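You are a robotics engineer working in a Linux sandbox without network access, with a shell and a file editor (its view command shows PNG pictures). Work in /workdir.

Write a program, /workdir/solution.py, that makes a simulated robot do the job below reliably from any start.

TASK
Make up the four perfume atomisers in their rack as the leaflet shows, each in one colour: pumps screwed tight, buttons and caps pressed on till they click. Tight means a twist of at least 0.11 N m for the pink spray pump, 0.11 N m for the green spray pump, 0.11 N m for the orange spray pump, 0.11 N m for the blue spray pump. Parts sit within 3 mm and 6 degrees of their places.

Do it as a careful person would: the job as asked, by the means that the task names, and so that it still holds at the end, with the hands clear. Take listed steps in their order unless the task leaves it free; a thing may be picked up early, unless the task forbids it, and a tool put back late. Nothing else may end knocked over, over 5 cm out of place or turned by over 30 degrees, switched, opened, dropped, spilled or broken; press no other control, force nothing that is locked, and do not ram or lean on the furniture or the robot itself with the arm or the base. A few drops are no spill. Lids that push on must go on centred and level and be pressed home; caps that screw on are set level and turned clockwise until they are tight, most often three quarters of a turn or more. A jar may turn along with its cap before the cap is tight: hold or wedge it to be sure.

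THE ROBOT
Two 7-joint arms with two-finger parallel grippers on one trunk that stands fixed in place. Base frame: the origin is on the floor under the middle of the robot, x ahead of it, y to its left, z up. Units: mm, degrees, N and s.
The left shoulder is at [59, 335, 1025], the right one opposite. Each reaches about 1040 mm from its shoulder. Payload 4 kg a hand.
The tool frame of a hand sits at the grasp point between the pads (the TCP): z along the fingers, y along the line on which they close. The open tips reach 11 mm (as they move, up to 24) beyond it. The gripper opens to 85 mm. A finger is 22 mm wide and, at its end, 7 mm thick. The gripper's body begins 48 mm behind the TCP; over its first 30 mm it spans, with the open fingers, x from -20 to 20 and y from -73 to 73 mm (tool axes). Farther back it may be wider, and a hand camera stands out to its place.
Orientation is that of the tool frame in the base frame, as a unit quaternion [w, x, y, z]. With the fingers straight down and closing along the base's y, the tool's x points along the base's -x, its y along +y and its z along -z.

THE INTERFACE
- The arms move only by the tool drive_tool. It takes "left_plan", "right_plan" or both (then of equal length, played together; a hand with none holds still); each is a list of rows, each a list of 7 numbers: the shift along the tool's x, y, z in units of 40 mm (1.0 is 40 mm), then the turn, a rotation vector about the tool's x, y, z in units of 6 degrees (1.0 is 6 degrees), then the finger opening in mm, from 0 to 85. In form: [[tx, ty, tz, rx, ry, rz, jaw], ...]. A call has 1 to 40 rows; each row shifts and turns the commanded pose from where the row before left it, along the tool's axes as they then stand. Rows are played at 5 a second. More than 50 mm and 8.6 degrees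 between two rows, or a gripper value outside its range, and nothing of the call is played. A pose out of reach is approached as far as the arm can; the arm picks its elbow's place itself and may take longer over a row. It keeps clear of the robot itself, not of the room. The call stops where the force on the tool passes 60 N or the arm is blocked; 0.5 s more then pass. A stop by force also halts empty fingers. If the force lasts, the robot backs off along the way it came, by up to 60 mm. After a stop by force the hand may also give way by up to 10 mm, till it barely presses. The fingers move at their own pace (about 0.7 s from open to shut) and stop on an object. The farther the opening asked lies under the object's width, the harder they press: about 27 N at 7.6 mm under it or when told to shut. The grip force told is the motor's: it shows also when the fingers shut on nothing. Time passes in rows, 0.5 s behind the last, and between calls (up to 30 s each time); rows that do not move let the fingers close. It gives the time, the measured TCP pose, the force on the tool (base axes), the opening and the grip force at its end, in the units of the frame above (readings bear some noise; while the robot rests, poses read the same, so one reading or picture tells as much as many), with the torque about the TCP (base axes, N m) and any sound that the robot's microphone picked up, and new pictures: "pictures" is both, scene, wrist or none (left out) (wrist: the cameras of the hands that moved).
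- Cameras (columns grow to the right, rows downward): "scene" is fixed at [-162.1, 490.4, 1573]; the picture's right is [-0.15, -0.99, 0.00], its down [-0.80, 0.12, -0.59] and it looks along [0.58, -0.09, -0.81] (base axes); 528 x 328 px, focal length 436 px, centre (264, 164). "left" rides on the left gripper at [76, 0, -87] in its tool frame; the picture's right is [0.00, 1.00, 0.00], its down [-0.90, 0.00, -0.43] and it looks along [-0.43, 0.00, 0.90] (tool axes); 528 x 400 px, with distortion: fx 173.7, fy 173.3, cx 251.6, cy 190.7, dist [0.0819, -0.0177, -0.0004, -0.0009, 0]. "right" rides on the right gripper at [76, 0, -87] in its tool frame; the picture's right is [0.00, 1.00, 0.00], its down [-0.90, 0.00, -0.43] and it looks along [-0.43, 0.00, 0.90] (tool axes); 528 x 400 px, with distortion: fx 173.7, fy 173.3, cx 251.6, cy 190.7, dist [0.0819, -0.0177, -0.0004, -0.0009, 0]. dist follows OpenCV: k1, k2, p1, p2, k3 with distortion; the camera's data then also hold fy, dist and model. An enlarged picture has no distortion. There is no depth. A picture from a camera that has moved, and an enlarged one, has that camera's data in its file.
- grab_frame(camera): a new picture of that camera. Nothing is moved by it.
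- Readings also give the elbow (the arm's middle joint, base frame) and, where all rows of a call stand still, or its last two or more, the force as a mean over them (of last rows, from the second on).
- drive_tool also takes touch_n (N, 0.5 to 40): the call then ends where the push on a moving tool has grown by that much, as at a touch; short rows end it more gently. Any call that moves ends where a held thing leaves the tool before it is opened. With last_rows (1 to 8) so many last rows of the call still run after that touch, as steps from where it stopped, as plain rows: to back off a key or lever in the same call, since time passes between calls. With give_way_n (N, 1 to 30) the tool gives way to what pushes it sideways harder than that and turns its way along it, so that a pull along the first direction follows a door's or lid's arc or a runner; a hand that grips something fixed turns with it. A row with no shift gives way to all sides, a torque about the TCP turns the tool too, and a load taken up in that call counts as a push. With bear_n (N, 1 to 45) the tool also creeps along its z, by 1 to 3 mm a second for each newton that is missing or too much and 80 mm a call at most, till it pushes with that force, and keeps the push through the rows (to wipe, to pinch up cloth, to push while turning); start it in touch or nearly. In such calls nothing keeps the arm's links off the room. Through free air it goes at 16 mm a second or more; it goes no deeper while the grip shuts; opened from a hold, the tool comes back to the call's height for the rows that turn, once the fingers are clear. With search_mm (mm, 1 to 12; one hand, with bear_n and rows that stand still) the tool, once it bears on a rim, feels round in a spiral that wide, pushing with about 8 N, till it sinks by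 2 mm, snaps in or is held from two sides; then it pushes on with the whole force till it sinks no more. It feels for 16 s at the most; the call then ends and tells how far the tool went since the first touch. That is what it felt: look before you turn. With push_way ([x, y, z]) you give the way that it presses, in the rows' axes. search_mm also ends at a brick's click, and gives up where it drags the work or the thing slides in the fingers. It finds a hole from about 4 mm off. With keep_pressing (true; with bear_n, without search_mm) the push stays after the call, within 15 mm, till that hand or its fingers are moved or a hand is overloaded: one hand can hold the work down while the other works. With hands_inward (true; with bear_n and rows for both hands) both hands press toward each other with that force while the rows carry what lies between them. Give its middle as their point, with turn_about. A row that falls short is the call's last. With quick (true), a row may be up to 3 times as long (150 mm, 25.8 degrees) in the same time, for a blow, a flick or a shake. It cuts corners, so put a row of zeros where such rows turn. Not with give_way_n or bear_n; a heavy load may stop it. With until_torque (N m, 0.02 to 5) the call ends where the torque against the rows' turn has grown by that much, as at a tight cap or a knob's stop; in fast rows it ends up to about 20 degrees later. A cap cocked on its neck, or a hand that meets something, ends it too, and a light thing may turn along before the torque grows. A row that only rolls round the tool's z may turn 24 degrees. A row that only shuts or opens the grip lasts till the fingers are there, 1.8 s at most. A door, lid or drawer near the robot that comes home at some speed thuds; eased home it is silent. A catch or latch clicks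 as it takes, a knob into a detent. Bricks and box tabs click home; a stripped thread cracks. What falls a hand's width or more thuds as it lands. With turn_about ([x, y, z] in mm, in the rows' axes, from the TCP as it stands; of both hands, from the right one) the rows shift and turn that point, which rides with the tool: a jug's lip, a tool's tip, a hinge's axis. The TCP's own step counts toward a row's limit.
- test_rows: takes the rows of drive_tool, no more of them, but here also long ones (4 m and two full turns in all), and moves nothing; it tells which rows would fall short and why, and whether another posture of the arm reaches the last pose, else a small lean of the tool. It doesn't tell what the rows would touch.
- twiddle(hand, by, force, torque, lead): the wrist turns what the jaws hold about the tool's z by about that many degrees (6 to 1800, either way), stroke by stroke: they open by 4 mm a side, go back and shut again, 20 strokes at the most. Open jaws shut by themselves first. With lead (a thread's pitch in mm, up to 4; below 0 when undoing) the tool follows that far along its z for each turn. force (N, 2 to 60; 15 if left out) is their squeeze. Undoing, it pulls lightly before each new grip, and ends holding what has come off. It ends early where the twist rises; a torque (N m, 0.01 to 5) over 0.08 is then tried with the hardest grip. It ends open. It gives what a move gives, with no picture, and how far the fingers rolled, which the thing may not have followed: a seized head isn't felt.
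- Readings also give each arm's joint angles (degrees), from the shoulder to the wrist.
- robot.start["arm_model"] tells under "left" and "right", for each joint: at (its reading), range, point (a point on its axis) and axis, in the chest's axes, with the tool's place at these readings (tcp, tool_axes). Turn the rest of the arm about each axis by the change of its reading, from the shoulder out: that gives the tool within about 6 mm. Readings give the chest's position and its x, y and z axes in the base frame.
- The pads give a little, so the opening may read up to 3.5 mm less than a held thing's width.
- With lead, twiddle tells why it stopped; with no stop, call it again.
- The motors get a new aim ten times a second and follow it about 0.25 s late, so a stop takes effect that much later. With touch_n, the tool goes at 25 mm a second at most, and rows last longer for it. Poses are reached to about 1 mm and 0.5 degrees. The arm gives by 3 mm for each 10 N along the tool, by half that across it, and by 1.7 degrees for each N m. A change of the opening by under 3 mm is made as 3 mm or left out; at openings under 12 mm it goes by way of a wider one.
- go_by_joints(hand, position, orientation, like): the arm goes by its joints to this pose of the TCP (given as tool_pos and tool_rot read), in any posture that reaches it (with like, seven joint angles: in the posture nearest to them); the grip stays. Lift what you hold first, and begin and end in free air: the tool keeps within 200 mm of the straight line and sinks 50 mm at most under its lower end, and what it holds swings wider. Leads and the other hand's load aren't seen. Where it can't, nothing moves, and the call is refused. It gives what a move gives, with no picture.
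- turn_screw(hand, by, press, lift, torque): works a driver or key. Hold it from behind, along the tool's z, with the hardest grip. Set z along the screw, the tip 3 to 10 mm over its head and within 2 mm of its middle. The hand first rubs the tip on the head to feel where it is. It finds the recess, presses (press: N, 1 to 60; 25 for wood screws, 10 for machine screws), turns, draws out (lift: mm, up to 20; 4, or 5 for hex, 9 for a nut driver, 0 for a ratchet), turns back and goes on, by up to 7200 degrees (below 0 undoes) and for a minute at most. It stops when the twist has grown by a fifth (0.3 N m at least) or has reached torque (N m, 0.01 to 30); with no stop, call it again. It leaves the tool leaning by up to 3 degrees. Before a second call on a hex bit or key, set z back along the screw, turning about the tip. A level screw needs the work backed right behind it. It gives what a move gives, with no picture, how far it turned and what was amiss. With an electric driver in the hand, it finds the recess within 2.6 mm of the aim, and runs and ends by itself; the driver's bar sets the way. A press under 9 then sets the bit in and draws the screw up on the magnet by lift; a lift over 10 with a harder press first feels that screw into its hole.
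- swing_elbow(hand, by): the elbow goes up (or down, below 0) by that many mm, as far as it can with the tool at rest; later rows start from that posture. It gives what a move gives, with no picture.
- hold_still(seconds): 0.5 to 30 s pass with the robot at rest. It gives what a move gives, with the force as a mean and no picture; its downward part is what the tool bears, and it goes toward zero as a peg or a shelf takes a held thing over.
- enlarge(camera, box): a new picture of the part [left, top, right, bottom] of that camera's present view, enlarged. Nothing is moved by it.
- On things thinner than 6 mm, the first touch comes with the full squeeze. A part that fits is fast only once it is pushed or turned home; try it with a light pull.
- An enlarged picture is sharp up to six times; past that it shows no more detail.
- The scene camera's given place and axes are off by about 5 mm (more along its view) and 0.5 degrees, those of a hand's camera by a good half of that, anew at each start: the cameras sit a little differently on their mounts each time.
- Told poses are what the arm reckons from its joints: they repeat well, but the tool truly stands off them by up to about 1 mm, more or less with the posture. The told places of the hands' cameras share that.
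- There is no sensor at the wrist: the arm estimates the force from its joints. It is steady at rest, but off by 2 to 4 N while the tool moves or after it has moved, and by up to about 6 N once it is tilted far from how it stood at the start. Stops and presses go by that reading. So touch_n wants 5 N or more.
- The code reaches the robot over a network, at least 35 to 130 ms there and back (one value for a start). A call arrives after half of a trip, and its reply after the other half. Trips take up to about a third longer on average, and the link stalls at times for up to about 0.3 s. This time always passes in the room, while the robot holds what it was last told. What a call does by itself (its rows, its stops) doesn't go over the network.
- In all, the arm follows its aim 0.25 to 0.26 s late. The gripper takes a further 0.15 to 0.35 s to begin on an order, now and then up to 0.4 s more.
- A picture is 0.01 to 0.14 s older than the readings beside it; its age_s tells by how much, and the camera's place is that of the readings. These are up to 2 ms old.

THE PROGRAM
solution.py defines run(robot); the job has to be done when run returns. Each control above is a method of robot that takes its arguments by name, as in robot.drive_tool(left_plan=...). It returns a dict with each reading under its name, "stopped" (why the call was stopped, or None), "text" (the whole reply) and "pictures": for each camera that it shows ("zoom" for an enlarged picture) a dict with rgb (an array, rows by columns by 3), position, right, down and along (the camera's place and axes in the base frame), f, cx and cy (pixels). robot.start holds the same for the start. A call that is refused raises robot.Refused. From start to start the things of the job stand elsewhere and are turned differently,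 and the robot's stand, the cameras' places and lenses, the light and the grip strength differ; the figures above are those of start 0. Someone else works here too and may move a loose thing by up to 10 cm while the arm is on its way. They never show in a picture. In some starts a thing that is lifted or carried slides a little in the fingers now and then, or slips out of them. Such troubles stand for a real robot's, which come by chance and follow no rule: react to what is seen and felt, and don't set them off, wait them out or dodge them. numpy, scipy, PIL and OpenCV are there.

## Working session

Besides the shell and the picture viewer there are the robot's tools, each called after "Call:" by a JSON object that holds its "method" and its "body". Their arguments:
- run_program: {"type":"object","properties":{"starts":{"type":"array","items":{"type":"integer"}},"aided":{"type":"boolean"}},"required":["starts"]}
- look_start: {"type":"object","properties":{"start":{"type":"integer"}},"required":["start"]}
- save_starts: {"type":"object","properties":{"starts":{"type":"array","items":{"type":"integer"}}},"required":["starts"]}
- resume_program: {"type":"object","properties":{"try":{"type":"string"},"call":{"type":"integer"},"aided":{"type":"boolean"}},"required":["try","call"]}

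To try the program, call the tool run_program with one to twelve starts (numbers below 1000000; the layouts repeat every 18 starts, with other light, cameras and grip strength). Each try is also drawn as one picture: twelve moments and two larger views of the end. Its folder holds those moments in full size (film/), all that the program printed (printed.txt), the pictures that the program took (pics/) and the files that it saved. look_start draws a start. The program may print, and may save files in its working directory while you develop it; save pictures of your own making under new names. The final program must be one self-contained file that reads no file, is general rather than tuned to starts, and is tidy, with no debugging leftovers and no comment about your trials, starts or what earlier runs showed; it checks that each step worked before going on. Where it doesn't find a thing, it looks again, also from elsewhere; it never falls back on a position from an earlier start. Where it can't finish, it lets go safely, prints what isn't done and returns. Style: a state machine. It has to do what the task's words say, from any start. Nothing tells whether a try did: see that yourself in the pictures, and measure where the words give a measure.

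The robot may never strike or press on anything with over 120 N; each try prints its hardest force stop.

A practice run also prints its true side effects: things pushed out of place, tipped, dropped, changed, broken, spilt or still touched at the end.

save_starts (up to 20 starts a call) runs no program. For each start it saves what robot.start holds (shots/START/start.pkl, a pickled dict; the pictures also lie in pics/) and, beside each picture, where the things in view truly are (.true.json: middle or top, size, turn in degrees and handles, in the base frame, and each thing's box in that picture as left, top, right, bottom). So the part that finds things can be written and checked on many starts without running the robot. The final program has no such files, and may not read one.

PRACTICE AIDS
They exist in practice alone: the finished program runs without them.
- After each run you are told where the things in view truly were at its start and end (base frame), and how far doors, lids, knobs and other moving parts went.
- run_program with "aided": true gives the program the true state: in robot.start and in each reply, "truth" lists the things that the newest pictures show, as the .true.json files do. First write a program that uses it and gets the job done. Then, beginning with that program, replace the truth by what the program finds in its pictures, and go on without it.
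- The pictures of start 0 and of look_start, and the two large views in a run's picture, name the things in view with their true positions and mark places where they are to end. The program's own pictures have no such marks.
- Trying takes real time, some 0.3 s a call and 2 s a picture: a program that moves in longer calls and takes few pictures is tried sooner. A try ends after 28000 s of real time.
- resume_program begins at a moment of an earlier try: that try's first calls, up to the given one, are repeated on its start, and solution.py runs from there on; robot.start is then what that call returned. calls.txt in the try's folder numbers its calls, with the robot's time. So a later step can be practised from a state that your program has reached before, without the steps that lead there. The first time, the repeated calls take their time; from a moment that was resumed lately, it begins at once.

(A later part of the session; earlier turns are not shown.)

```bash
cd /workdir; ls; wc -l src/*.py dev/*.py; cat src/10_base.py src/15_shapes.py
```

```text
__pycache__
dev
old
pics
runs
shots
solution.py
src
start0
  119 src/10_base.py
  168 src/15_shapes.py
  209 src/20_arm.py
  134 src/30_view.py
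   97 src/35_fit.py
   66 src/40_bench.py
  132 src/50_find.py
   51 dev/ba.py
   33 dev/devlib.py
   52 dev/dims.py
   30 dev/e1.py
   34 dev/e2.py
   37 dev/e3.py
   10 dev/e4.py
   50 dev/e5.py
   31 dev/e6.py
   73 dev/elib.py
   33 dev/fing.py
   13 dev/hand.py
   14 dev/kin0.py
   31 dev/kin1.py
   13 dev/mont.py
   40 dev/off.py
   24 dev/p1.py
   24 dev/p2.py
   29 dev/p3.py
   54 dev/p4.py
   83 dev/plib.py
   27 dev/rect.py
   20 dev/showlog.py
   16 dev/t1.py
   12 dev/tab.py
 1759 total
"""Make up four perfume atomisers in their rack: vials, then pumps, then buttons, then caps.

Units are mm, degrees and newtons. A pose is a 4 x 4 matrix in the robot's base frame.
"""
import itertools
import math
from dataclasses import dataclass, field
from enum import Enum, auto
from functools import cached_property, lru_cache

import cv2
import numpy as np
from scipy.ndimage import gaussian_filter1d
from scipy.spatial.transform import Rotation

UP = np.array([0.0, 0.0, 1.0])


class Setback(Exception):
    """A step did not work; the state machine decides how to go on."""


# ---------------------------------------------------------------- geometry

def shift(x=0.0, y=0.0, z=0.0):
    pose = np.eye(4)
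    pose[:3, 3] = x, y, z
    return pose


def turn(axis, degrees):
    i, j = {"x": (1, 2), "y": (2, 0), "z": (0, 1)}[axis]
    c, s = math.cos(math.radians(degrees)), math.sin(math.radians(degrees))
    pose = np.eye(4)
    pose[i, i], pose[i, j], pose[j, i], pose[j, j] = c, -s, s, c
    return pose


def twist(move):
    """The pose for three shifts and a rotation vector."""
    pose = shift(*move[:3])
    pose[:3, :3] = cv2.Rodrigues(np.radians(np.asarray(move[3:6], float)))[0]
    return pose


def inverse(pose):
    result = np.eye(4)
    result[:3, :3] = pose[:3, :3].T
    result[:3, 3] = -pose[:3, :3].T @ pose[:3, 3]
    return result


def apply(pose, points):
    return np.asarray(points, float) @ pose[:3, :3].T + pose[:3, 3]


def rotation_vector(matrix):
    return np.degrees(Rotation.from_matrix(matrix[:3, :3]).as_rotvec())


def unit(vectors):
    vectors = np.asarray(vectors, float)
    return vectors / np.maximum(np.linalg.norm(vectors, axis=-1, keepdims=True), 1e-9)


def heading(vector):
    return math.degrees(math.atan2(vector[1], vector[0]))


def toward(degrees):
    return np.array([math.cos(math.radians(degrees)), math.sin(math.radians(degrees)), 0.0])


def wrap(degrees):
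    return (degrees + 180.0) % 360.0 - 180.0


def angle_between(a, b):
    return math.degrees(math.acos(np.clip(unit(a) @ unit(b), -1.0, 1.0)))


def apart(a, b):
    """The level distance between two points."""
    return math.hypot(a[0] - b[0], a[1] - b[1])


def lifted(pose, height):
    return shift(z=height) @ pose


def at_height(pose, z):
    return lifted(pose, z - pose[2, 3])


def turned_about(point, degrees, pose):
    """The pose after a turn about the upright line through a point."""
    return shift(*point) @ turn("z", degrees) @ shift(*-point) @ pose


def hand_pose(point, yaw, lean):
    """Fingers down, camera toward `yaw`; `lean` swings the fingers toward `yaw` and the camera up."""
    return shift(*point) @ turn("z", yaw) @ turn("x", 180) @ turn("y", lean)


def hand_angles(pose):
    """The yaw and the lean of a hand."""
    yaw = heading(pose[:3, 1]) + 90.0
    return yaw, math.degrees(math.atan2(pose[:3, 2] @ toward(yaw), -pose[2, 2]))


def between(start, end, step=30.0, turn_step=7.0):
    """Evenly spaced poses from after `start` up to `end`."""
    offset = end[:3, 3] - start[:3, 3]
    spin = rotation_vector(inverse(start) @ end)
    count = max(1, math.ceil(max(np.linalg.norm(offset) / step, np.linalg.norm(spin) / turn_step) - 1e-6))
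    return [shift(*(offset * k / count)) @ start @ twist([0, 0, 0, *(spin * k / count)])
            for k in range(1, count + 1)]


# ---------------------------------------------------------------- shapes

@dataclass(eq=False)
class Solid:
    """A prism along z with a rounded rectangle for its section and bevelled ends."""

    half_x: float
    half_y: float
    corner: float
    bottom: float
    top: float
    bevel: float = 0.0
    x: float = 0.0
    y: float = 0.0

    def __post_init__(self):
        angles = np.radians(np.arange(0, 360, 10) + 5.0)
        outward = np.column_stack([np.cos(angles), np.sin(angles)])
        core = np.sign(outward) * [self.half_x - self.corner, self.half_y - self.corner] + [self.x, self.y]
        rings = ((self.bottom, self.bevel), (self.bottom + self.bevel, 0.0),
                 (self.top - self.bevel, 0.0), (self.top, self.bevel))
        self.cloud = np.vstack([np.column_stack([core + outward * (self.corner - inset), np.full(len(core), z)])
                                for z, inset in rings])

    def side_distance(self, points):
        flat = np.abs(points[..., :2] - [self.x, self.y]) - [self.half_x - self.corner, self.half_y - self.corner]
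        return np.linalg.norm(np.maximum(flat, 0), axis=-1) + np.minimum(flat.max(axis=-1), 0) - self.corner

    def distance(self, points):
        """Signed distance of points that are given in the solid's frame."""
        side = self.side_distance(points)
        end = np.abs(points[..., 2] - (self.top + self.bottom) / 2) - (self.top - self.bottom) / 2
        return np.hypot(np.maximum(side, 0), np.maximum(end, 0)) + np.minimum(np.maximum(side, end), 0)


def cylinder(radius, bottom, top, bevel=0.0, x=0.0, y=0.0):
    return Solid(radius, radius, radius, bottom, top, bevel, x, y)


def block(half_x, half_y, bottom, top, x=0.0, y=0.0):
    return Solid(half_x, half_y, 0.5, bottom, top, 0.0, x, y)


@dataclass(eq=False)
class Kind:
    """A kind of part. Its origin lies in the middle of its bottom, its front faces -y."""

    name: str
    coloured: list
    white: list
    pinch: float             # the height at which the fingers take it
    mouth: float             # the height, over the vial's bottom, at which it meets what takes it
    seat: float              # the height, over the vial's bottom, at which it ends
    mark: tuple = ()         # height and half size of the white mark on its front

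    @property
    def solids(self):
        return self.coloured + self.white

    @property
    def radius(self):
        return self.coloured[0].half_x

    @property
    def height(self):
        return self.coloured[-1].top

    @cached_property
    def cloud(self):
        return np.vstack([solid.cloud for solid in self.solids])


VIAL = Kind("vial", [Solid(13.9, 13.9, 2.0, 0.0, 50.3, 2.0), cylinder(8.5, 50.3, 60.0, 0.3)], [],
            pinch=40.0, mouth=18.0, seat=0.0, mark=(26.0, 7.0))
PUMP = Kind("pump", [cylinder(12.5, 0.0, 15.0, 1.0), cylinder(9.0, 15.0, 23.0, 0.5)],
            [cylinder(2.0, 23.0, 31.0, 0.4), cylinder(3.0, -10.0, 0.0), cylinder(1.5, -40.0, -10.0)],
            pinch=10.0, mouth=100.0, seat=50.3)
BUTTON = Kind("button", [cylinder(6.35, 0.0, 11.0, 0.8)], [], pinch=9.0, mouth=81.3, seat=75.0, mark=(7.7, 1.0))
CAP = Kind("cap", [cylinder(12.4, 0.0, 27.0, 0.8)], [], pinch=18.0, mouth=86.0, seat=65.3)
KINDS = (VIAL, PUMP, BUTTON, CAP)    # in the leaflet's order
UPRIGHT, LYING, INVERTED = 0, 90, 180    # a part's stance is the angle of its axis from the vertical


@dataclass(eq=False)
class Part:
    colour: str
    kind: Kind
    pose: np.ndarray
    score: float = 1.0       # how well it matched the picture
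    slant: float = 0.0       # how far from straight down it was seen
    faced: bool = False      # whether the pose tells where its front is

    def __str__(self):
        return f"{self.colour} {self.kind.name}"

    @property
    def middle(self):
        return apply(self.pose, [0, 0, self.kind.height / 2])

    @property
    def stance(self):
        return 90 * round(angle_between(self.pose[:3, 2], UP) / 90)

    @property
    def bodies(self):
        return [(solid, self.pose) for solid in self.kind.solids]

    @property
    def clouds(self):
        return [apply(self.pose, solid.cloud) for solid in self.kind.coloured]


def resting(kind, stance, point, yaw):
    """The pose of a part that rests on a point; if it lies, its top points toward `yaw`."""
    height = kind.radius if stance == LYING else kind.height / 2
    return shift(*point) @ shift(z=height) @ turn("z", yaw) @ turn("y", stance) @ shift(z=-kind.height / 2)


CAMERA = shift(76, 0, -87) @ turn("y", -25.5) @ turn("z", 90)    # in the tool frame
PAD = Solid(11.0, 19.0, 5.0, 0.0, 6.5)
PINCH = 16.0    # how far beyond the tool's centre the pads take a part
OPEN = 85.0


def tip_reach(gap):
    """How far the finger tips stand beyond the tool's centre at this opening."""
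    return math.sqrt(57.5 ** 2 - (gap / 2 - 5.7) ** 2) - 33.0


def pad_clouds(gap):
    x, along, out = PAD.cloud.T
    return [np.column_stack([x, side * (gap / 2 + out), along - PAD.half_y + tip_reach(gap)]) for side in (1, -1)]


def finger_sections(gap):
    """Sections of a finger from its tip to the gripper's body: half width, inner y, outer y and z."""
    half, tip = gap / 2, tip_reach(gap)
    return np.array([(11, half, half + 7.5, tip), (11, half, half + 8, tip - 5), (12, half, half + 15, tip - 7),
                     (12, half, half + 15, tip - 35), (17, half, half + 32, tip - 39),
                     (20, max(half - 15, 0), half / 3 + 60, -47), (20, 0, half / 3 + 60, -48), (20, 0, 73, -80)])


def finger_clouds(gap):
    """Convex pieces, in the tool frame, that cover the fingers."""
    rings = [np.array([[x, y, z] for x in (-width, width) for y in (inner, outer)])
             for width, inner, outer, z in finger_sections(gap)]
    return [np.vstack(pair) * [1, side, 1] for pair in zip(rings, rings[1:]) for side in (1, -1)]


def grid(xs, ys, zs, spacing):
    """Points that fill a box which is given by three ranges."""
    axes = [np.linspace(low, high, math.ceil(abs(high - low) / spacing) + 1) for low, high in (xs, ys, zs)]
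    return np.array(list(itertools.product(*axes)))


@lru_cache(maxsize=None)
def hand_cloud(gap):
    """Points, in the tool frame, on everything of a hand that could hit something."""
    pieces, sections = [], finger_sections(gap)
    for near, far in zip(sections, sections[1:]):
        for width, inner, outer, z in np.linspace(near, far, math.ceil((near[3] - far[3]) / 9), endpoint=False):
            pieces += [grid((-width, width), (side * inner, side * outer), (z, z), 11.0) for side in (1, -1)]
    pieces += [grid((40, 104), (-17, 17), (-80, -118), 13.0), grid((-55, -30), (-17, 17), (-78, -118), 13.0)]
    for radius, z in [(41, -80), (41, -98), (41, -120)] + [(55, z) for z in range(-150, -380, -25)]:
        pieces.append(np.array([radius * toward(angle) + [0, 0, z] for angle in range(0, 360, 20)]))
    return np.vstack(pieces)
```

```bash
cd /workdir; cat src/20_arm.py src/30_view.py
```

```text
# ---------------------------------------------------------------- arms

ROW_UNITS = np.array([40.0, 40.0, 40.0, 6.0, 6.0, 6.0])


class Chain:
    """Kinematics of one arm, built from the robot's own arm model."""

    ELBOW_SWINGS = (-50, -35, -20, 0, 20, 35, 50)

    def __init__(self, model, chest):
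        points = np.array(model["point"], float)
        axes = unit(model["axis"])
        tool = shift(*model["tcp"])
        tool[:3, :3] = Rotation.from_matrix(np.array(model["tool_axes"], float).T).as_matrix()
        for i, reading in enumerate(model["at"]):
            back = shift(*points[i]) @ twist([0, 0, 0, *(-axes[i] * reading)]) @ shift(*-points[i])
            points[i + 1:] = apply(back, points[i + 1:])
            axes[i + 1:] = axes[i + 1:] @ back[:3, :3].T
            tool = back @ tool
        self.points, self.axes, self.tool = points + chest, axes, shift(*chest) @ tool
        self.limits = np.array(model["range"], float)
        self.signs = np.sign(axes.sum(axis=1))
        self.shoulder = np.array([*self.points[0, :2], self.points[1, 2]])
        self.upper = points[3, 2] - points[1, 2]
        self.fore = points[5, 2] - points[3, 2]
        self.hand = tool[2, 3] - points[5, 2]

    def forward(self, joints):
        """The tool's pose and the Jacobian."""
        rotation, origin = np.eye(3), np.zeros(3)
        axes, points = np.empty((7, 3)), np.empty((7, 3))
        for i, angle in enumerate(np.radians(joints)):
            axes[i], points[i] = rotation @ self.axes[i], rotation @ self.points[i] + origin
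            step = cv2.Rodrigues(axes[i] * angle)[0]
            rotation, origin = step @ rotation, step @ (origin - points[i]) + points[i]
        pose = np.eye(4)
        pose[:3, :3], pose[:3, 3] = rotation @ self.tool[:3, :3], rotation @ self.tool[:3, 3] + origin
        return pose, np.vstack([np.cross(axes, pose[:3, 3] - points).T, axes.T])

    def slack(self, poses):
        """How much farther the arm could stretch at these tool poses."""
        wrists = poses[..., :3, 3] - self.hand * poses[..., :3, 2]
        span = np.linalg.norm(wrists - self.shoulder, axis=-1)
        return np.minimum(self.upper + self.fore - span, span - 330.0)

    def margin(self, joints, jacobian=None):
        """Roughly the degrees to the nearest joint limit or singular posture."""
        jacobian = self.forward(joints)[1] if jacobian is None else jacobian
        weakest = np.linalg.svd(jacobian / np.array([[500.0]] * 3 + [[1.0]] * 3), compute_uv=False)[-1]
        return min((joints - self.limits[:, 0]).min(), (self.limits[:, 1] - joints).min(), 300.0 * weakest - 5.0)

    def postures(self, pose):
        """Approximate elbow-up joint angles for a pose, the most comfortable first."""
        if self.slack(pose) < 2.0:
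            return []
        reach = pose[:3, 3] - self.hand * pose[:3, 2] - self.shoulder
        span, along = np.linalg.norm(reach), unit(reach)
        foot = (self.upper ** 2 - self.fore ** 2 + span ** 2) / (2 * span)
        above = unit(UP - along * along[2])
        found = []
        for swing in self.ELBOW_SWINGS:
            out = cv2.Rodrigues(along * math.radians(swing))[0] @ above
            elbow = along * foot + out * math.sqrt(self.upper ** 2 - foot ** 2)
            frame, angles = np.eye(3), []
            for link, sense in ((elbow, np.sign(elbow[:2] @ reach[:2])), (reach - elbow, 1), (pose[:3, 2], 1)):
                local = frame.T @ link
                angles += [heading(sense * local), sense * angle_between(local, UP)]
                frame = frame @ (turn("z", angles[-2]) @ turn("y", angles[-1]))[:3, :3]
            angles.append(heading((frame.T @ pose[:3, :3] @ self.tool[:3, :3].T)[:, 0]))
            joints = np.array(angles) * self.signs
            margin = self.margin(joints)
            if margin > 3.0:
                found.append((min(margin, 20.0) - 0.25 * abs(swing), joints))
        return [joints for _, joints in sorted(found, key=lambda item: -item[0])]

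    def follow(self, joints, poses):
        """The joints after the controller has tracked these poses, and their least margin on the way."""
        joints, least = np.array(joints, float), 90.0
        for goal in poses:
            for _ in range(2):
                pose, jacobian = self.forward(joints)
                spin = cv2.Rodrigues(goal[:3, :3] @ pose[:3, :3].T)[0].ravel()
                error = np.concatenate([goal[:3, 3] - pose[:3, 3], spin])
                joints += np.degrees(jacobian.T @ np.linalg.solve(jacobian @ jacobian.T + 1e-9 * np.eye(6), error))
            least = min(least, self.margin(joints, jacobian))
            if least < -10.0:
                break
        return joints, least


class Arm:
    """One arm with its gripper and camera; keeps track of the pose that it was last told."""

    def __init__(self, robot, side, readings):
        self.robot, self.side, self.readings = robot, side, readings
        self.chain = Chain(robot.start["arm_model"][side], np.array(robot.start["chest position"], float))
        self.aim = self.pose
        self.jaw = min(OPEN, self.gap)
        self.camera_errors = []
        self.sounds = ""

    def read(self, name):
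        return self.readings[f"{self.side}_{name}"]

    @property
    def pose(self):
        w, x, y, z = self.read("tool_rot")
        pose = shift(*self.read("tool_pos"))
        pose[:3, :3] = Rotation.from_quat([x, y, z, w]).as_matrix()
        return pose

    @property
    def joints(self):
        return np.array(self.read("joint angles"), float)

    @property
    def gap(self):
        return float(self.read("finger_gap"))

    @property
    def force(self):
        return np.array(self.read("ft_force"), float)

    @property
    def camera_error(self):
        return np.median(self.camera_errors, axis=0) if self.camera_errors else np.zeros(3)

    def call(self, control, **arguments):
        try:
            reply = getattr(self.robot, control)(**arguments)
        except self.robot.Refused as refusal:
            raise Setback(f"{control} was refused: {refusal}") from refusal
        self.readings.update(reply)
        self.sounds += "".join(line for line in reply["text"].splitlines() if line.startswith("heard"))
        return reply

    def play(self, poses, **options):
        """Play one row for each pose. Returns why the arm stopped, or None."""
        for first in range(0, len(poses), 40):
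            rows = []
            for pose in poses[first:first + 40]:
                step = inverse(self.aim) @ pose
                move = np.r_[step[:3, 3].round(1), rotation_vector(step).round(2)]    # the controller's resolution
                rows.append([*(move / ROW_UNITS).tolist(), float(self.jaw)])
                self.aim = self.aim @ twist(move)
            stopped = self.call("drive_tool", **{f"{self.side}_plan": rows}, **options)["stopped"]
            if stopped:
                self.aim = self.pose
                return stopped
        return None

    def move(self, poses):
        """Play poses through free air, and check that the hand arrived."""
        stopped = self.play(poses)
        if stopped:
            raise Setback(f"the {self.side} arm was stopped: {stopped}")
        if self.is_off(2.5, 1.0):
            self.rest()
        if self.is_off(2.5, 1.0):
            self.aim = self.pose
            if self.play(between(self.aim, poses[-1])) or self.is_off(3.0, 1.5):
                self.aim = self.pose
                raise Setback(f"the {self.side} arm fell short")

    def line(self, pose, step=30.0):
        self.move(between(self.aim, pose, step))

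    def is_off(self, length, angle):
        error = inverse(self.aim) @ self.pose
        return np.linalg.norm(error[:3, 3]) > length or np.linalg.norm(rotation_vector(error)) > angle

    def swing(self, pose, joints):
        """Go by the joints to a pose, in a chosen posture."""
        x, y, z, w = Rotation.from_matrix(pose[:3, :3]).as_quat().tolist()
        reply = self.call("go_by_joints", hand=self.side, position=pose[:3, 3].tolist(),
                          orientation=[w, x, y, z], like=np.asarray(joints).tolist())
        self.aim = pose
        if reply["stopped"] or self.is_off(2.0, 1.0):
            self.aim = self.pose
        if reply["stopped"]:
            raise Setback(f"the {self.side} arm was stopped: {reply['stopped']}")

    def grip(self, opening):
        self.jaw = opening
        self.play([self.aim])

    def rest(self, seconds=0.5):
        self.call("hold_still", seconds=seconds)

    def view(self, box):
        """An enlarged picture of a part of the hand camera's view."""
        picture = self.call("enlarge", camera=self.side, box=[int(round(v)) for v in box])["pictures"]["zoom"]
        return View(picture, self)

    def view_of(self, point, radius):
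        """An enlarged picture that shows everything within `radius` of a point."""
        lens = self.robot.start["pictures"][self.side]
        x, y, depth = apply(inverse(self.pose @ CAMERA), point)
        square = (x * x + y * y) / depth ** 2
        scale = lens["f"] * (1 + lens["dist"][0] * square + lens["dist"][1] * square ** 2) / depth
        rows, columns = lens["rgb"].shape[:2]
        height = np.clip(scale * radius * math.sqrt(1 + square), rows / 12, rows / 2)
        width = height * columns / rows
        u = np.clip(lens["cx"] + scale * x, width, columns - width)
        v = np.clip(lens["cy"] + scale * y, height, rows - height)
        return self.view([u - width, v - height, u + width, v + height])


# ---------------------------------------------------------------- pictures

COLOURS = {"pink": (338.0, 22.0, 0.25), "green": (128.0, 42.0, 0.2),    # hue, its tolerance, least saturation
           "orange": (27.0, 14.0, 0.6), "blue": (218.0, 26.0, 0.3)}


def ramp(values, low, high):
    return np.clip((values - low) / (high - low), 0.0, 1.0)


class View:
    """An undistorted picture with its camera; a hand's view also knows where its fingers were."""

    def __init__(self, picture, arm=None):
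        self.rgb = np.asarray(picture["rgb"], np.float32)
        self.f = picture["f"]
        self.centre = np.array([picture["cx"], picture["cy"]]) - 0.5
        self.camera = shift(*picture["position"])
        axes = np.array([picture["right"], picture["down"], picture["along"]], float).T
        self.camera[:3, :3] = Rotation.from_matrix(axes).as_matrix()
        self.tool, self.gap = (arm.pose, arm.gap) if arm else (None, None)
        if arm:
            self.camera[:3, 3] += self.tool[:3, :3] @ arm.camera_error

    @property
    def eye(self):
        return self.camera[:3, 3]

    def project(self, points):
        local = (np.asarray(points, float) - self.eye) @ self.camera[:3, :3]
        return self.centre + self.f * local[..., :2] / np.maximum(local[..., 2:], 1.0)

    def on_level(self, pixels, z):
        """Where the lines of sight through these pixels meet the height z."""
        flat = (np.asarray(pixels, float) - self.centre) / self.f
        rays = np.concatenate([flat, np.ones_like(flat[..., :1])], axis=-1) @ self.camera[:3, :3].T
        return self.eye + rays * ((z - self.eye[2]) / np.minimum(rays[..., 2:], -1e-3))

    def scale(self, point):
        """Pixels for each millimetre at a point."""
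        return self.f / max((point - self.eye) @ self.camera[:3, 2], 1.0)

    def sees(self, pixels, border=2.0):
        rows, columns = self.rgb.shape[:2]
        return np.all((pixels >= border) & (pixels <= np.array([columns, rows]) - 1 - border), axis=-1)

    def sample(self, image, pixels):
        """Bilinear samples of an image at pixels given as an n x m x 2 array."""
        pixels = np.asarray(pixels, np.float32)
        return cv2.remap(image, pixels[..., 0], pixels[..., 1], cv2.INTER_LINEAR, borderMode=cv2.BORDER_REPLICATE)

    def at(self, image, points):
        """An image's values where these points appear."""
        return self.sample(image, self.project(points)[None])[0]

    def paint(self, clouds, grow=0):
        """A mask of what the convex hulls of these point clouds cover, grown by some pixels."""
        mask = np.zeros(self.rgb.shape[:2], np.uint8)
        for cloud in clouds:
            corners = cv2.convexHull(np.clip(self.project(cloud), -1e4, 1e4).astype(np.float32))
            cv2.fillConvexPoly(mask, np.round(corners * 16).astype(np.int32), 1, shift=4)
        return grown(mask, grow)

    @cached_property
    def fingers(self):
        return self.paint([] if self.tool is None else [apply(self.tool, cloud) for cloud in finger_clouds(self.gap)])

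    @cached_property
    def tones(self):
        """Hue, saturation and brightness, after the colour cast is taken out."""
        smooth = cv2.GaussianBlur(self.rgb, (0, 0), 0.7)
        top = smooth.max(axis=2)
        grey = (top > 60) & (top < 245) & (top - smooth.min(axis=2) < 0.25 * top)
        if grey.mean() > 0.1:
            cast = np.median(smooth[grey] / smooth[grey].mean(axis=1, keepdims=True), axis=0)
            smooth = smooth / cast.astype(np.float32)
        hue, saturation, brightness = cv2.split(cv2.cvtColor(smooth, cv2.COLOR_RGB2HSV))
        return hue, saturation * brightness / (brightness + 8.0), brightness

    def tint(self, colour, least=None):
        """From 0 to 1, how surely each pixel has the hue of a colour and at least this saturation."""
        hue, saturation, _ = self.tones
        middle, tolerance, usual = COLOURS[colour]
        least = usual if least is None else least
        near = ramp(np.abs(wrap(hue - middle)), 1.2 * tolerance, 0.8 * tolerance)
        return near * ramp(saturation, least - 0.08, least + 0.08)

    @cached_property
    def colours(self):
        return {colour: self.tint(colour) for colour in COLOURS}

    @cached_property
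    def contrast(self):
        """Brightness and two colour differences, on a scale on which shade counts for little."""
        level = np.log(cv2.GaussianBlur(self.rgb, (0, 0), 0.7) + 20.0)
        return level @ np.array([[0.2, 0.7, 0.4], [0.2, -0.7, 0.4], [0.2, 0.0, -0.8]], np.float32)

    def outline(self, cloud, count):
        """Points on the outline of a convex cloud, and their outward normals in the picture."""
        pixels = self.project(cloud)
        order = cv2.convexHull(pixels.astype(np.float32), returnPoints=False)[:, 0]
        order = np.append(order, order[0])
        sides = np.diff(pixels[order], axis=0)
        run = np.concatenate([[0], np.cumsum(np.linalg.norm(sides, axis=1))])
        places = (np.arange(count) + 0.5) / count * run[-1]
        points = np.column_stack([np.interp(places, run, cloud[order, k]) for k in range(3)])
        normals = unit(sides[np.minimum(np.searchsorted(run, places) - 1, len(sides) - 1)]) @ [[0, -1], [1, 0]]
        return points, normals

    def slopes(self, pixels, normals, offsets, image):
        """The slope of an image along each normal, at offsets that lie half a pixel apart."""
        lines = pixels[:, None] + offsets[:, None] * normals[:, None]
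        across = (normals @ [[0, -1], [1, 0]])[:, None]
        profile = sum(self.sample(image, lines + side * across) for side in (-1.5, 0.0, 1.5)) / 3
        return gaussian_filter1d(profile, 2.0, axis=1, order=1)

    def edges(self, pixels, normals, reach, image=None):
        """Along each normal, the offset of the strongest edge within `reach` pixels, and its strength.

        With an image of its own, only edges at which that image falls outward count.
        """
        offsets = np.arange(-reach - 3.0, reach + 3.01, 0.5)
        slope = self.slopes(pixels, normals, offsets, self.contrast if image is None else image)
        strength = np.linalg.norm(slope, axis=2) if image is None else np.maximum(-slope, 0.0)
        best = (strength * np.exp(-0.5 * (offsets / (reach + 1.0)) ** 2))[:, 5:-5].argmax(axis=1) + 5
        before, peak, after = (strength[np.arange(len(best)), best + k] for k in (-1, 0, 1))
        fine = np.clip(0.5 * (before - after) / np.minimum(before - 2 * peak + after, -1e-9), -1, 1)
        return offsets[best] + 0.5 * fine, peak


def grown(mask, pixels):
    return cv2.dilate(mask, cv2.getStructuringElement(cv2.MORPH_ELLIPSE, (2 * round(pixels) + 1,) * 2))
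```

```bash
cd /workdir; cat src/35_fit.py src/40_bench.py src/50_find.py
```

```text
# ---------------------------------------------------------------- fitting models to pictures

def hidden(points, eye, bodies, margin):
    """Which points lie behind one of the bodies, given as (solid, pose) pairs."""
    steps = np.concatenate([np.arange(1.5, 30.0, 1.5), np.arange(30.0, 130.0, 3.0)])
    rays = points[:, None] + unit(eye - points)[:, None] * steps[:, None]
    covered = np.zeros(len(points), bool)
    for solid, pose in bodies:
        covered |= solid.distance(apply(inverse(pose), rays)).min(axis=1) < margin
    return covered


def contour(view, solids, pose, blockers=()):
    """The visible outline of a thing: points in space and their normals in the picture."""
    outlines = []
    for solid in solids:
        points, normals = view.outline(apply(pose, solid.cloud), int(np.clip(12 * math.sqrt(solid.half_x), 24, 100)))
        others = [(other, pose) for other in solids if other is not solid and other.top > other.bottom]
        in_hand = apply(inverse(view.tool), points)
        between_fingers = (np.abs(in_hand[:, 1]) < view.gap / 2 + 2.0) & (np.linalg.norm(in_hand, axis=1) < 70.0)
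        keep = view.sees(view.project(points), 5.0) & (between_fingers | (view.at(view.fingers, points) == 0))
        keep &= ~hidden(points, view.eye, others, 0.1) & ~hidden(points, view.eye, blockers, 1.0)
        outlines.append((points[keep], normals[keep]))
    return tuple(np.vstack(pieces) for pieces in zip(*outlines))


def solve_edges(view, points, normals, offsets, weights, frame, prior, spread, tolerance):
    """The small move, in `frame`, that puts model points on their edges; `prior` is the move made so far."""
    local = apply(inverse(frame), points)
    pixels = view.project(points)
    jacobian = np.column_stack([
        ((view.project(apply(frame @ twist(0.01 * axis), local)) - pixels) * normals).sum(axis=1) / 0.01
        for axis in np.eye(6)])
    stiffness = 1.0 / np.maximum(spread, 1e-3) ** 2
    move = np.zeros(6)
    for width in (4, 2, 1, 1, 1):
        weight = weights / (1 + ((offsets - jacobian @ move) / (width * tolerance)) ** 2) / 2.0 ** 2
        move = np.linalg.solve((jacobian.T * weight) @ jacobian + np.diag(stiffness),
                               (jacobian.T * weight) @ offsets - stiffness * prior)
    return move, offsets - jacobian @ move


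def slide_onto_edges(view, solids, pose, reach, blockers=()):
    """The pose, moved level by up to `reach`, at which most of the outline lies on strong edges."""
    points, normals = contour(view, solids, pose, blockers)
    if len(points) < 12:
        return pose
    middle = points.mean(axis=0)
    span = math.ceil(reach * view.scale(middle))
    padded = np.pad(cv2.GaussianBlur(view.contrast, (0, 0), 0.25 * view.scale(middle)),
                    ((span, span), (span, span), (0, 0)), mode="edge")
    slope_y, slope_x = np.gradient(padded, axis=(0, 1))
    votes = np.zeros((2 * span + 1, 2 * span + 1))
    for (u, v), (nx, ny) in zip(np.round(view.project(points)).astype(int), normals):
        window = np.s_[v:v + 2 * span + 1, u:u + 2 * span + 1]
        votes += np.sqrt(np.linalg.norm(slope_x[window] * nx + slope_y[window] * ny, axis=2))
    step = np.array(np.unravel_index(votes.argmax(), votes.shape))[::-1] - span
    return shift(*(view.on_level(view.project(middle) + step, middle[2]) - middle)) @ pose


def fit(view, solids, pose, frame, spread, reaches=(2.0, 1.2, 0.7, 0.5), blockers=()):
    """Move a model onto its edges, within `spread` along and about the axes of `frame`.

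    Returns the pose and the share of the outline that lies on an edge.
    """
    scale, total, support = view.scale(frame[:3, 3]), np.zeros(6), 0.0
    for reach in reaches:
        points, normals = contour(view, solids, pose, blockers)
        if len(points) < 12:
            return pose, 0.0
        offsets, strengths = view.edges(view.project(points), normals, max(reach * scale, 2.0))
        weights = np.minimum(strengths / 0.015, 1.0)
        move, misses = solve_edges(view, points, normals, offsets, weights, frame, total, spread,
                                   max(0.5, reach * scale / 6))
        total += move
        pose = frame @ twist(move) @ inverse(frame) @ pose
        support = float(np.mean(weights * (np.abs(misses) < max(1.0, 0.3 * scale))))
    return pose, support


def camera_offset(view):
    """How far the hand's camera sits from its given place, from the open finger tips; None if they are unclear."""
    offset, scale, darkness = np.zeros(3), view.scale(view.tool[:3, 3]), -view.contrast[..., 0]
    for reach in (4.0, 2.5, 1.2, 0.6, 0.6):
        outlines = [view.outline(apply(view.tool, cloud + offset), 120) for cloud in pad_clouds(view.gap)]
        points, normals = (np.vstack(pieces) for pieces in zip(*outlines))
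        x, y, z = (apply(inverse(view.tool), points) - offset - [0, 0, tip_reach(view.gap)]).T
        keep = (z > -6) | ((np.abs(y) < view.gap / 2 + 0.1) & (x < 0) & (z > -33))
        keep &= view.sees(view.project(points), 5)
        offsets, strengths = view.edges(view.project(points[keep]), normals[keep], reach * scale, darkness)
        weights = np.minimum(strengths / 0.02, 1.0)
        move, misses = solve_edges(view, points[keep], normals[keep], offsets, weights, view.tool,
                                   np.r_[offset, 0, 0, 0], [3, 3, 3, 0, 0, 0], max(0.5, reach * scale / 6))
        offset += move[:3]
    return -offset if np.mean(weights * (np.abs(misses) < 0.8)) > 0.75 else None


# ---------------------------------------------------------------- the work board

USUAL_BOARD_HEIGHT = 758.0    # only the first guess; the rack's size in the pictures gives the true height
POCKETS = (-96.0, -32.0, 32.0, 96.0)
POCKET_Y, POCKET_FLOOR, DOT_Y = 38.0, 10.0, 7.0
TABLE = block(900, 600, -80, -18)
BOARD = block(365, 170, -18, 0)
RACK = Solid(135, 37.5, 5, 0, 28, y=30)
STAND = block(98, 13, 0, 45, x=260.5, y=20)
BATTENS = [block(81, 47, 0, 13, y=30), block(144, 22, 0, 13, y=30)]
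LEAFLET = block(260, 100, -18, 270, y=308)
DOTS = [cylinder(7, RACK.top, RACK.top, x=x, y=DOT_Y) for x in POCKETS]
RIMS = [block(14.6, 14.6, RACK.top, RACK.top, x=x, y=POCKET_Y) for x in POCKETS]


class Bench:
    """The work board and what is on it. Its frame has x along the rack and y away from the robot."""

    def __init__(self, pose, colours):
        self.pose = pose
        self.colours = colours    # of the rack's dots, from left to right
        self.loose = []
        self.fitted = []

    def local(self, points):
        return apply(inverse(self.pose), points)

    def pocket(self, colour):
        """The pose of a colour's vial in its pocket."""
        return self.pose @ shift(POCKETS[self.colours.index(colour)], POCKET_Y, POCKET_FLOOR)

    def ground(self, point):
        """What a thing at this point rests on."""
        local = self.local(point)
        return next((solid for solid in (STAND, RACK, BOARD) if solid.side_distance(local) < 0), TABLE)

    def height(self, ground):
        return self.pose[2, 3] + ground.top

    def under(self, point):
        return np.array([point[0], point[1], self.height(self.ground(point))])

    def holds(self, point):
        """Whether a point lies where a part could be."""
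        x, y, _ = self.local(point)
        return abs(x) < 620 and -290 < y < (195 if abs(x) < 280 else 290)

    def bodies(self, but=()):
        return [body for part in self.loose + self.fitted if part not in but for body in part.bodies]

    def obstacles(self, near, but=()):
        """The fixtures, and the parts near a point."""
        fixtures = [(solid, self.pose) for solid in (TABLE, BOARD, RACK, STAND, LEAFLET, *BATTENS)]
        return fixtures + [(solid, pose) for solid, pose in self.bodies(but) if apart(pose[:3, 3], near) < 330]


def clearance(points, bodies, enough=20.0):
    """The least distance between some points and some bodies, up to `enough`."""
    least = enough
    for solid, pose in bodies:
        low = points[points[:, 2] < pose[2, 3] + solid.top * max(pose[2, 2], 0) + 15.0 + enough]
        if len(low):
            least = min(least, solid.distance((low - pose[:3, 3]) @ pose[:3, :3]).min())
    return least


# ---------------------------------------------------------------- finding things in pictures

def blobs(view, mask, z):
    """The patches of a mask: for each its pixels, its place at the height z and its area in square mm."""
    count, labels, stats, centres = cv2.connectedComponentsWithStats(mask.astype(np.uint8))
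    for k in range(1, count):
        if stats[k, cv2.CC_STAT_AREA] >= 10:
            point = view.on_level(centres[k], z)
            yield labels == k, point, stats[k, cv2.CC_STAT_AREA] / view.scale(point) ** 2


def dot_colours(view, pose):
    """The colours of the rack's dots, from left to right, and how clearly each shows."""
    offsets = np.array([radius * toward(angle) for radius in (2.0, 4.5) for angle in range(0, 360, 45)])
    hue, saturation, brightness = view.tones
    shown = np.zeros((len(DOTS), len(COLOURS)))
    for k, colour in enumerate(COLOURS):
        tint = view.tint(colour, 0.15)
        for i, dot in enumerate(DOTS):
            inside, around = (apply(pose, scale * offsets + [dot.x, dot.y, dot.top]) for scale in (1.0, 2.5))
            if view.sees(view.project(inside)).all():
                step = np.median(view.at(view.contrast, inside), axis=0) - np.median(view.at(view.contrast, around[8:]), axis=0)
                shown[i, k] = view.at(tint, inside).mean() * ramp(np.linalg.norm(step), 0.05, 0.2)
    order = max(itertools.permutations(range(len(COLOURS))), key=lambda order: shown[range(len(DOTS)), order].sum())
    return [list(COLOURS)[k] for k in order], shown[range(len(DOTS)), order]


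def guess_rack(view):
    """The board's pose from a row of colour dots on dark wood, with a score; None if there is no such row."""
    z = USUAL_BOARD_HEIGHT + RACK.top
    dots = [point for colour in COLOURS for _, point, area in blobs(view, view.colours[colour] > 0.5, z)
            if 40 < area < 320 and 350 < np.linalg.norm(point[:2]) < 1000]
    hue, saturation, _ = view.tones
    wood = ((np.abs(wrap(hue - 15.0)) < 25.0) & (saturation > 0.15) & (saturation < 0.65)).astype(np.float32)
    top = np.vstack([grid((-128, 128), (y, y), (RACK.top, RACK.top), 16.0) for y in (-2, 18, 60)])
    best = None
    for a, b in itertools.permutations(dots, 2):
        across = toward(heading(b - a) + 90.0)
        for i, j in itertools.combinations(range(len(POCKETS)), 2):
            if abs(apart(a, b) / (POCKETS[j] - POCKETS[i]) - 1) > 0.1 or across @ a < 0:
                continue
            pose = shift(*(a + b) / 2) @ turn("z", heading(b - a)) @ shift(-(POCKETS[i] + POCKETS[j]) / 2, -DOT_Y, -RACK.top)
            points = apply(pose, top)
            wooden = np.mean(view.at(wood, points) * view.sees(view.project(points)))
            found = sum(any(apart(apply(pose, [x, DOT_Y, 0]), dot) < 8 for dot in dots) for x in POCKETS)
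            score = found + 2 * wooden + 0.01 * (j - i)
            if found >= 3 and wooden > 0.5 and (best is None or score > best[0]):
                best = score, pose
    return best


def poses_for(bench, view, pixel, area):
    """Each way in which a part could rest so that it shows at this pixel with about this area."""
    for kind, ground in itertools.product(KINDS, (STAND, RACK, BOARD, TABLE)):
        if area < 0.6 * kind.radius * kind.height:
            continue
        if ground is STAND:
            stances = [UPRIGHT] if kind is PUMP else []
        else:
            stances = [LYING] if kind is PUMP else [UPRIGHT, LYING]
        for stance in stances:
            point = view.on_level(pixel, bench.height(ground) + (kind.radius if stance == LYING else kind.height / 2))
            if bench.ground(point) is ground:
                for yaw in yaws_to_try(kind, stance):
                    yield kind, resting(kind, stance, bench.under(point), yaw)


def yaws_to_try(kind, stance):
    if stance == LYING:
        return range(0, 180 if len(kind.coloured) == 1 else 360, 15)
    return range(0, 90, 15) if kind is VIAL else [0]


def match(view, evidence, part, patch):
    """Slide a part's silhouette over a patch of evidence (1 for its colour, -1 against); returns the area it explains."""
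    scale = view.scale(part.middle)
    rim = max(2, round(2.5 * scale))
    pixels = [view.project(cloud) for cloud in part.clouds]
    corner = np.floor(np.vstack(pixels).min(axis=0)) - rim - 1
    size = (np.ceil(np.vstack(pixels).max(axis=0)) - corner + rim + 2).astype(int)
    fine = np.zeros(3 * size[::-1], np.uint8)
    for outline in pixels:
        corners = cv2.convexHull(((outline - corner) * 3 + 1).astype(np.float32))
        cv2.fillConvexPoly(fine, np.round(corners * 16).astype(np.int32), 255, shift=4)
    inside = cv2.resize(fine, tuple(size), interpolation=cv2.INTER_AREA).astype(np.float32) / 255
    around = grown(inside, rim) - inside
    left, top, width, height = patch
    first = np.minimum([left, top], [left + width, top + height] - size) - rim
    extent = np.maximum([left + width, top + height], np.array([left, top]) + size) + rim - first
    window = cv2.warpAffine(evidence, np.float32([[1, 0, -first[0]], [0, 1, -first[1]]]), tuple(extent))
    gains = cv2.matchTemplate(window, inside, cv2.TM_CCORR) - cv2.matchTemplate(np.maximum(window, 0), around, cv2.TM_CCORR)
    _, gain, _, place = cv2.minMaxLoc(gains)
    middle = part.middle
    part.pose = shift(*(view.on_level(view.project(middle) + first + place - corner, middle[2]) - middle)) @ part.pose
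    part.score = gain / inside.sum()
    part.slant = angle_between(view.eye - middle, UP)
    return gain


def spot_parts(view, bench):
    """The loose parts that a view shows in full."""
    known = [cloud for part in bench.fitted for cloud in part.clouds] + [apply(bench.pose, dot.cloud) for dot in DOTS]
    free = 1 - (view.paint(known, 3.0 * view.f / (view.eye[2] - bench.pose[2, 3])) | grown(view.fingers, 2))
    any_colour = np.minimum(sum(view.colours.values()), 1.0)
    parts = []
    for colour, tint in view.colours.items():
        evidence = ((2 * tint - 1) * (1 - any_colour + tint) * free).astype(np.float32)
        for _ in range(2):
            for patch, point, area in list(blobs(view, evidence > 0, bench.pose[2, 3] + 15.0)):
                if not (45 < area < 5000 and bench.holds(point)):
                    continue
                box = cv2.boundingRect(patch.astype(np.uint8))
                tries = [Part(colour, *way) for way in poses_for(bench, view, view.project(point), area)]
                part = max(tries, key=lambda part: match(view, evidence, part, box), default=None)
                if part is None or part.score < 0.2:
                    evidence[patch] = 0
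                    continue
                evidence[view.paint(part.clouds, 2.5 * view.scale(point)) > 0] = 0
                outline = np.vstack(part.clouds)
                if view.sees(view.project(outline), 0).all() and view.at(view.fingers, outline).mean() < 0.05:
                    parts.append(part)
    return parts


def is_gone(view, part):
    """Whether a view shows the bare ground where a part was thought to be."""
    silhouette = view.paint(part.clouds) > 0
    if not view.sees(view.project(np.vstack(part.clouds))).all() or view.fingers[silhouette].any():
        return False
    return sum(view.colours.values())[silhouette].mean() < 0.1
```

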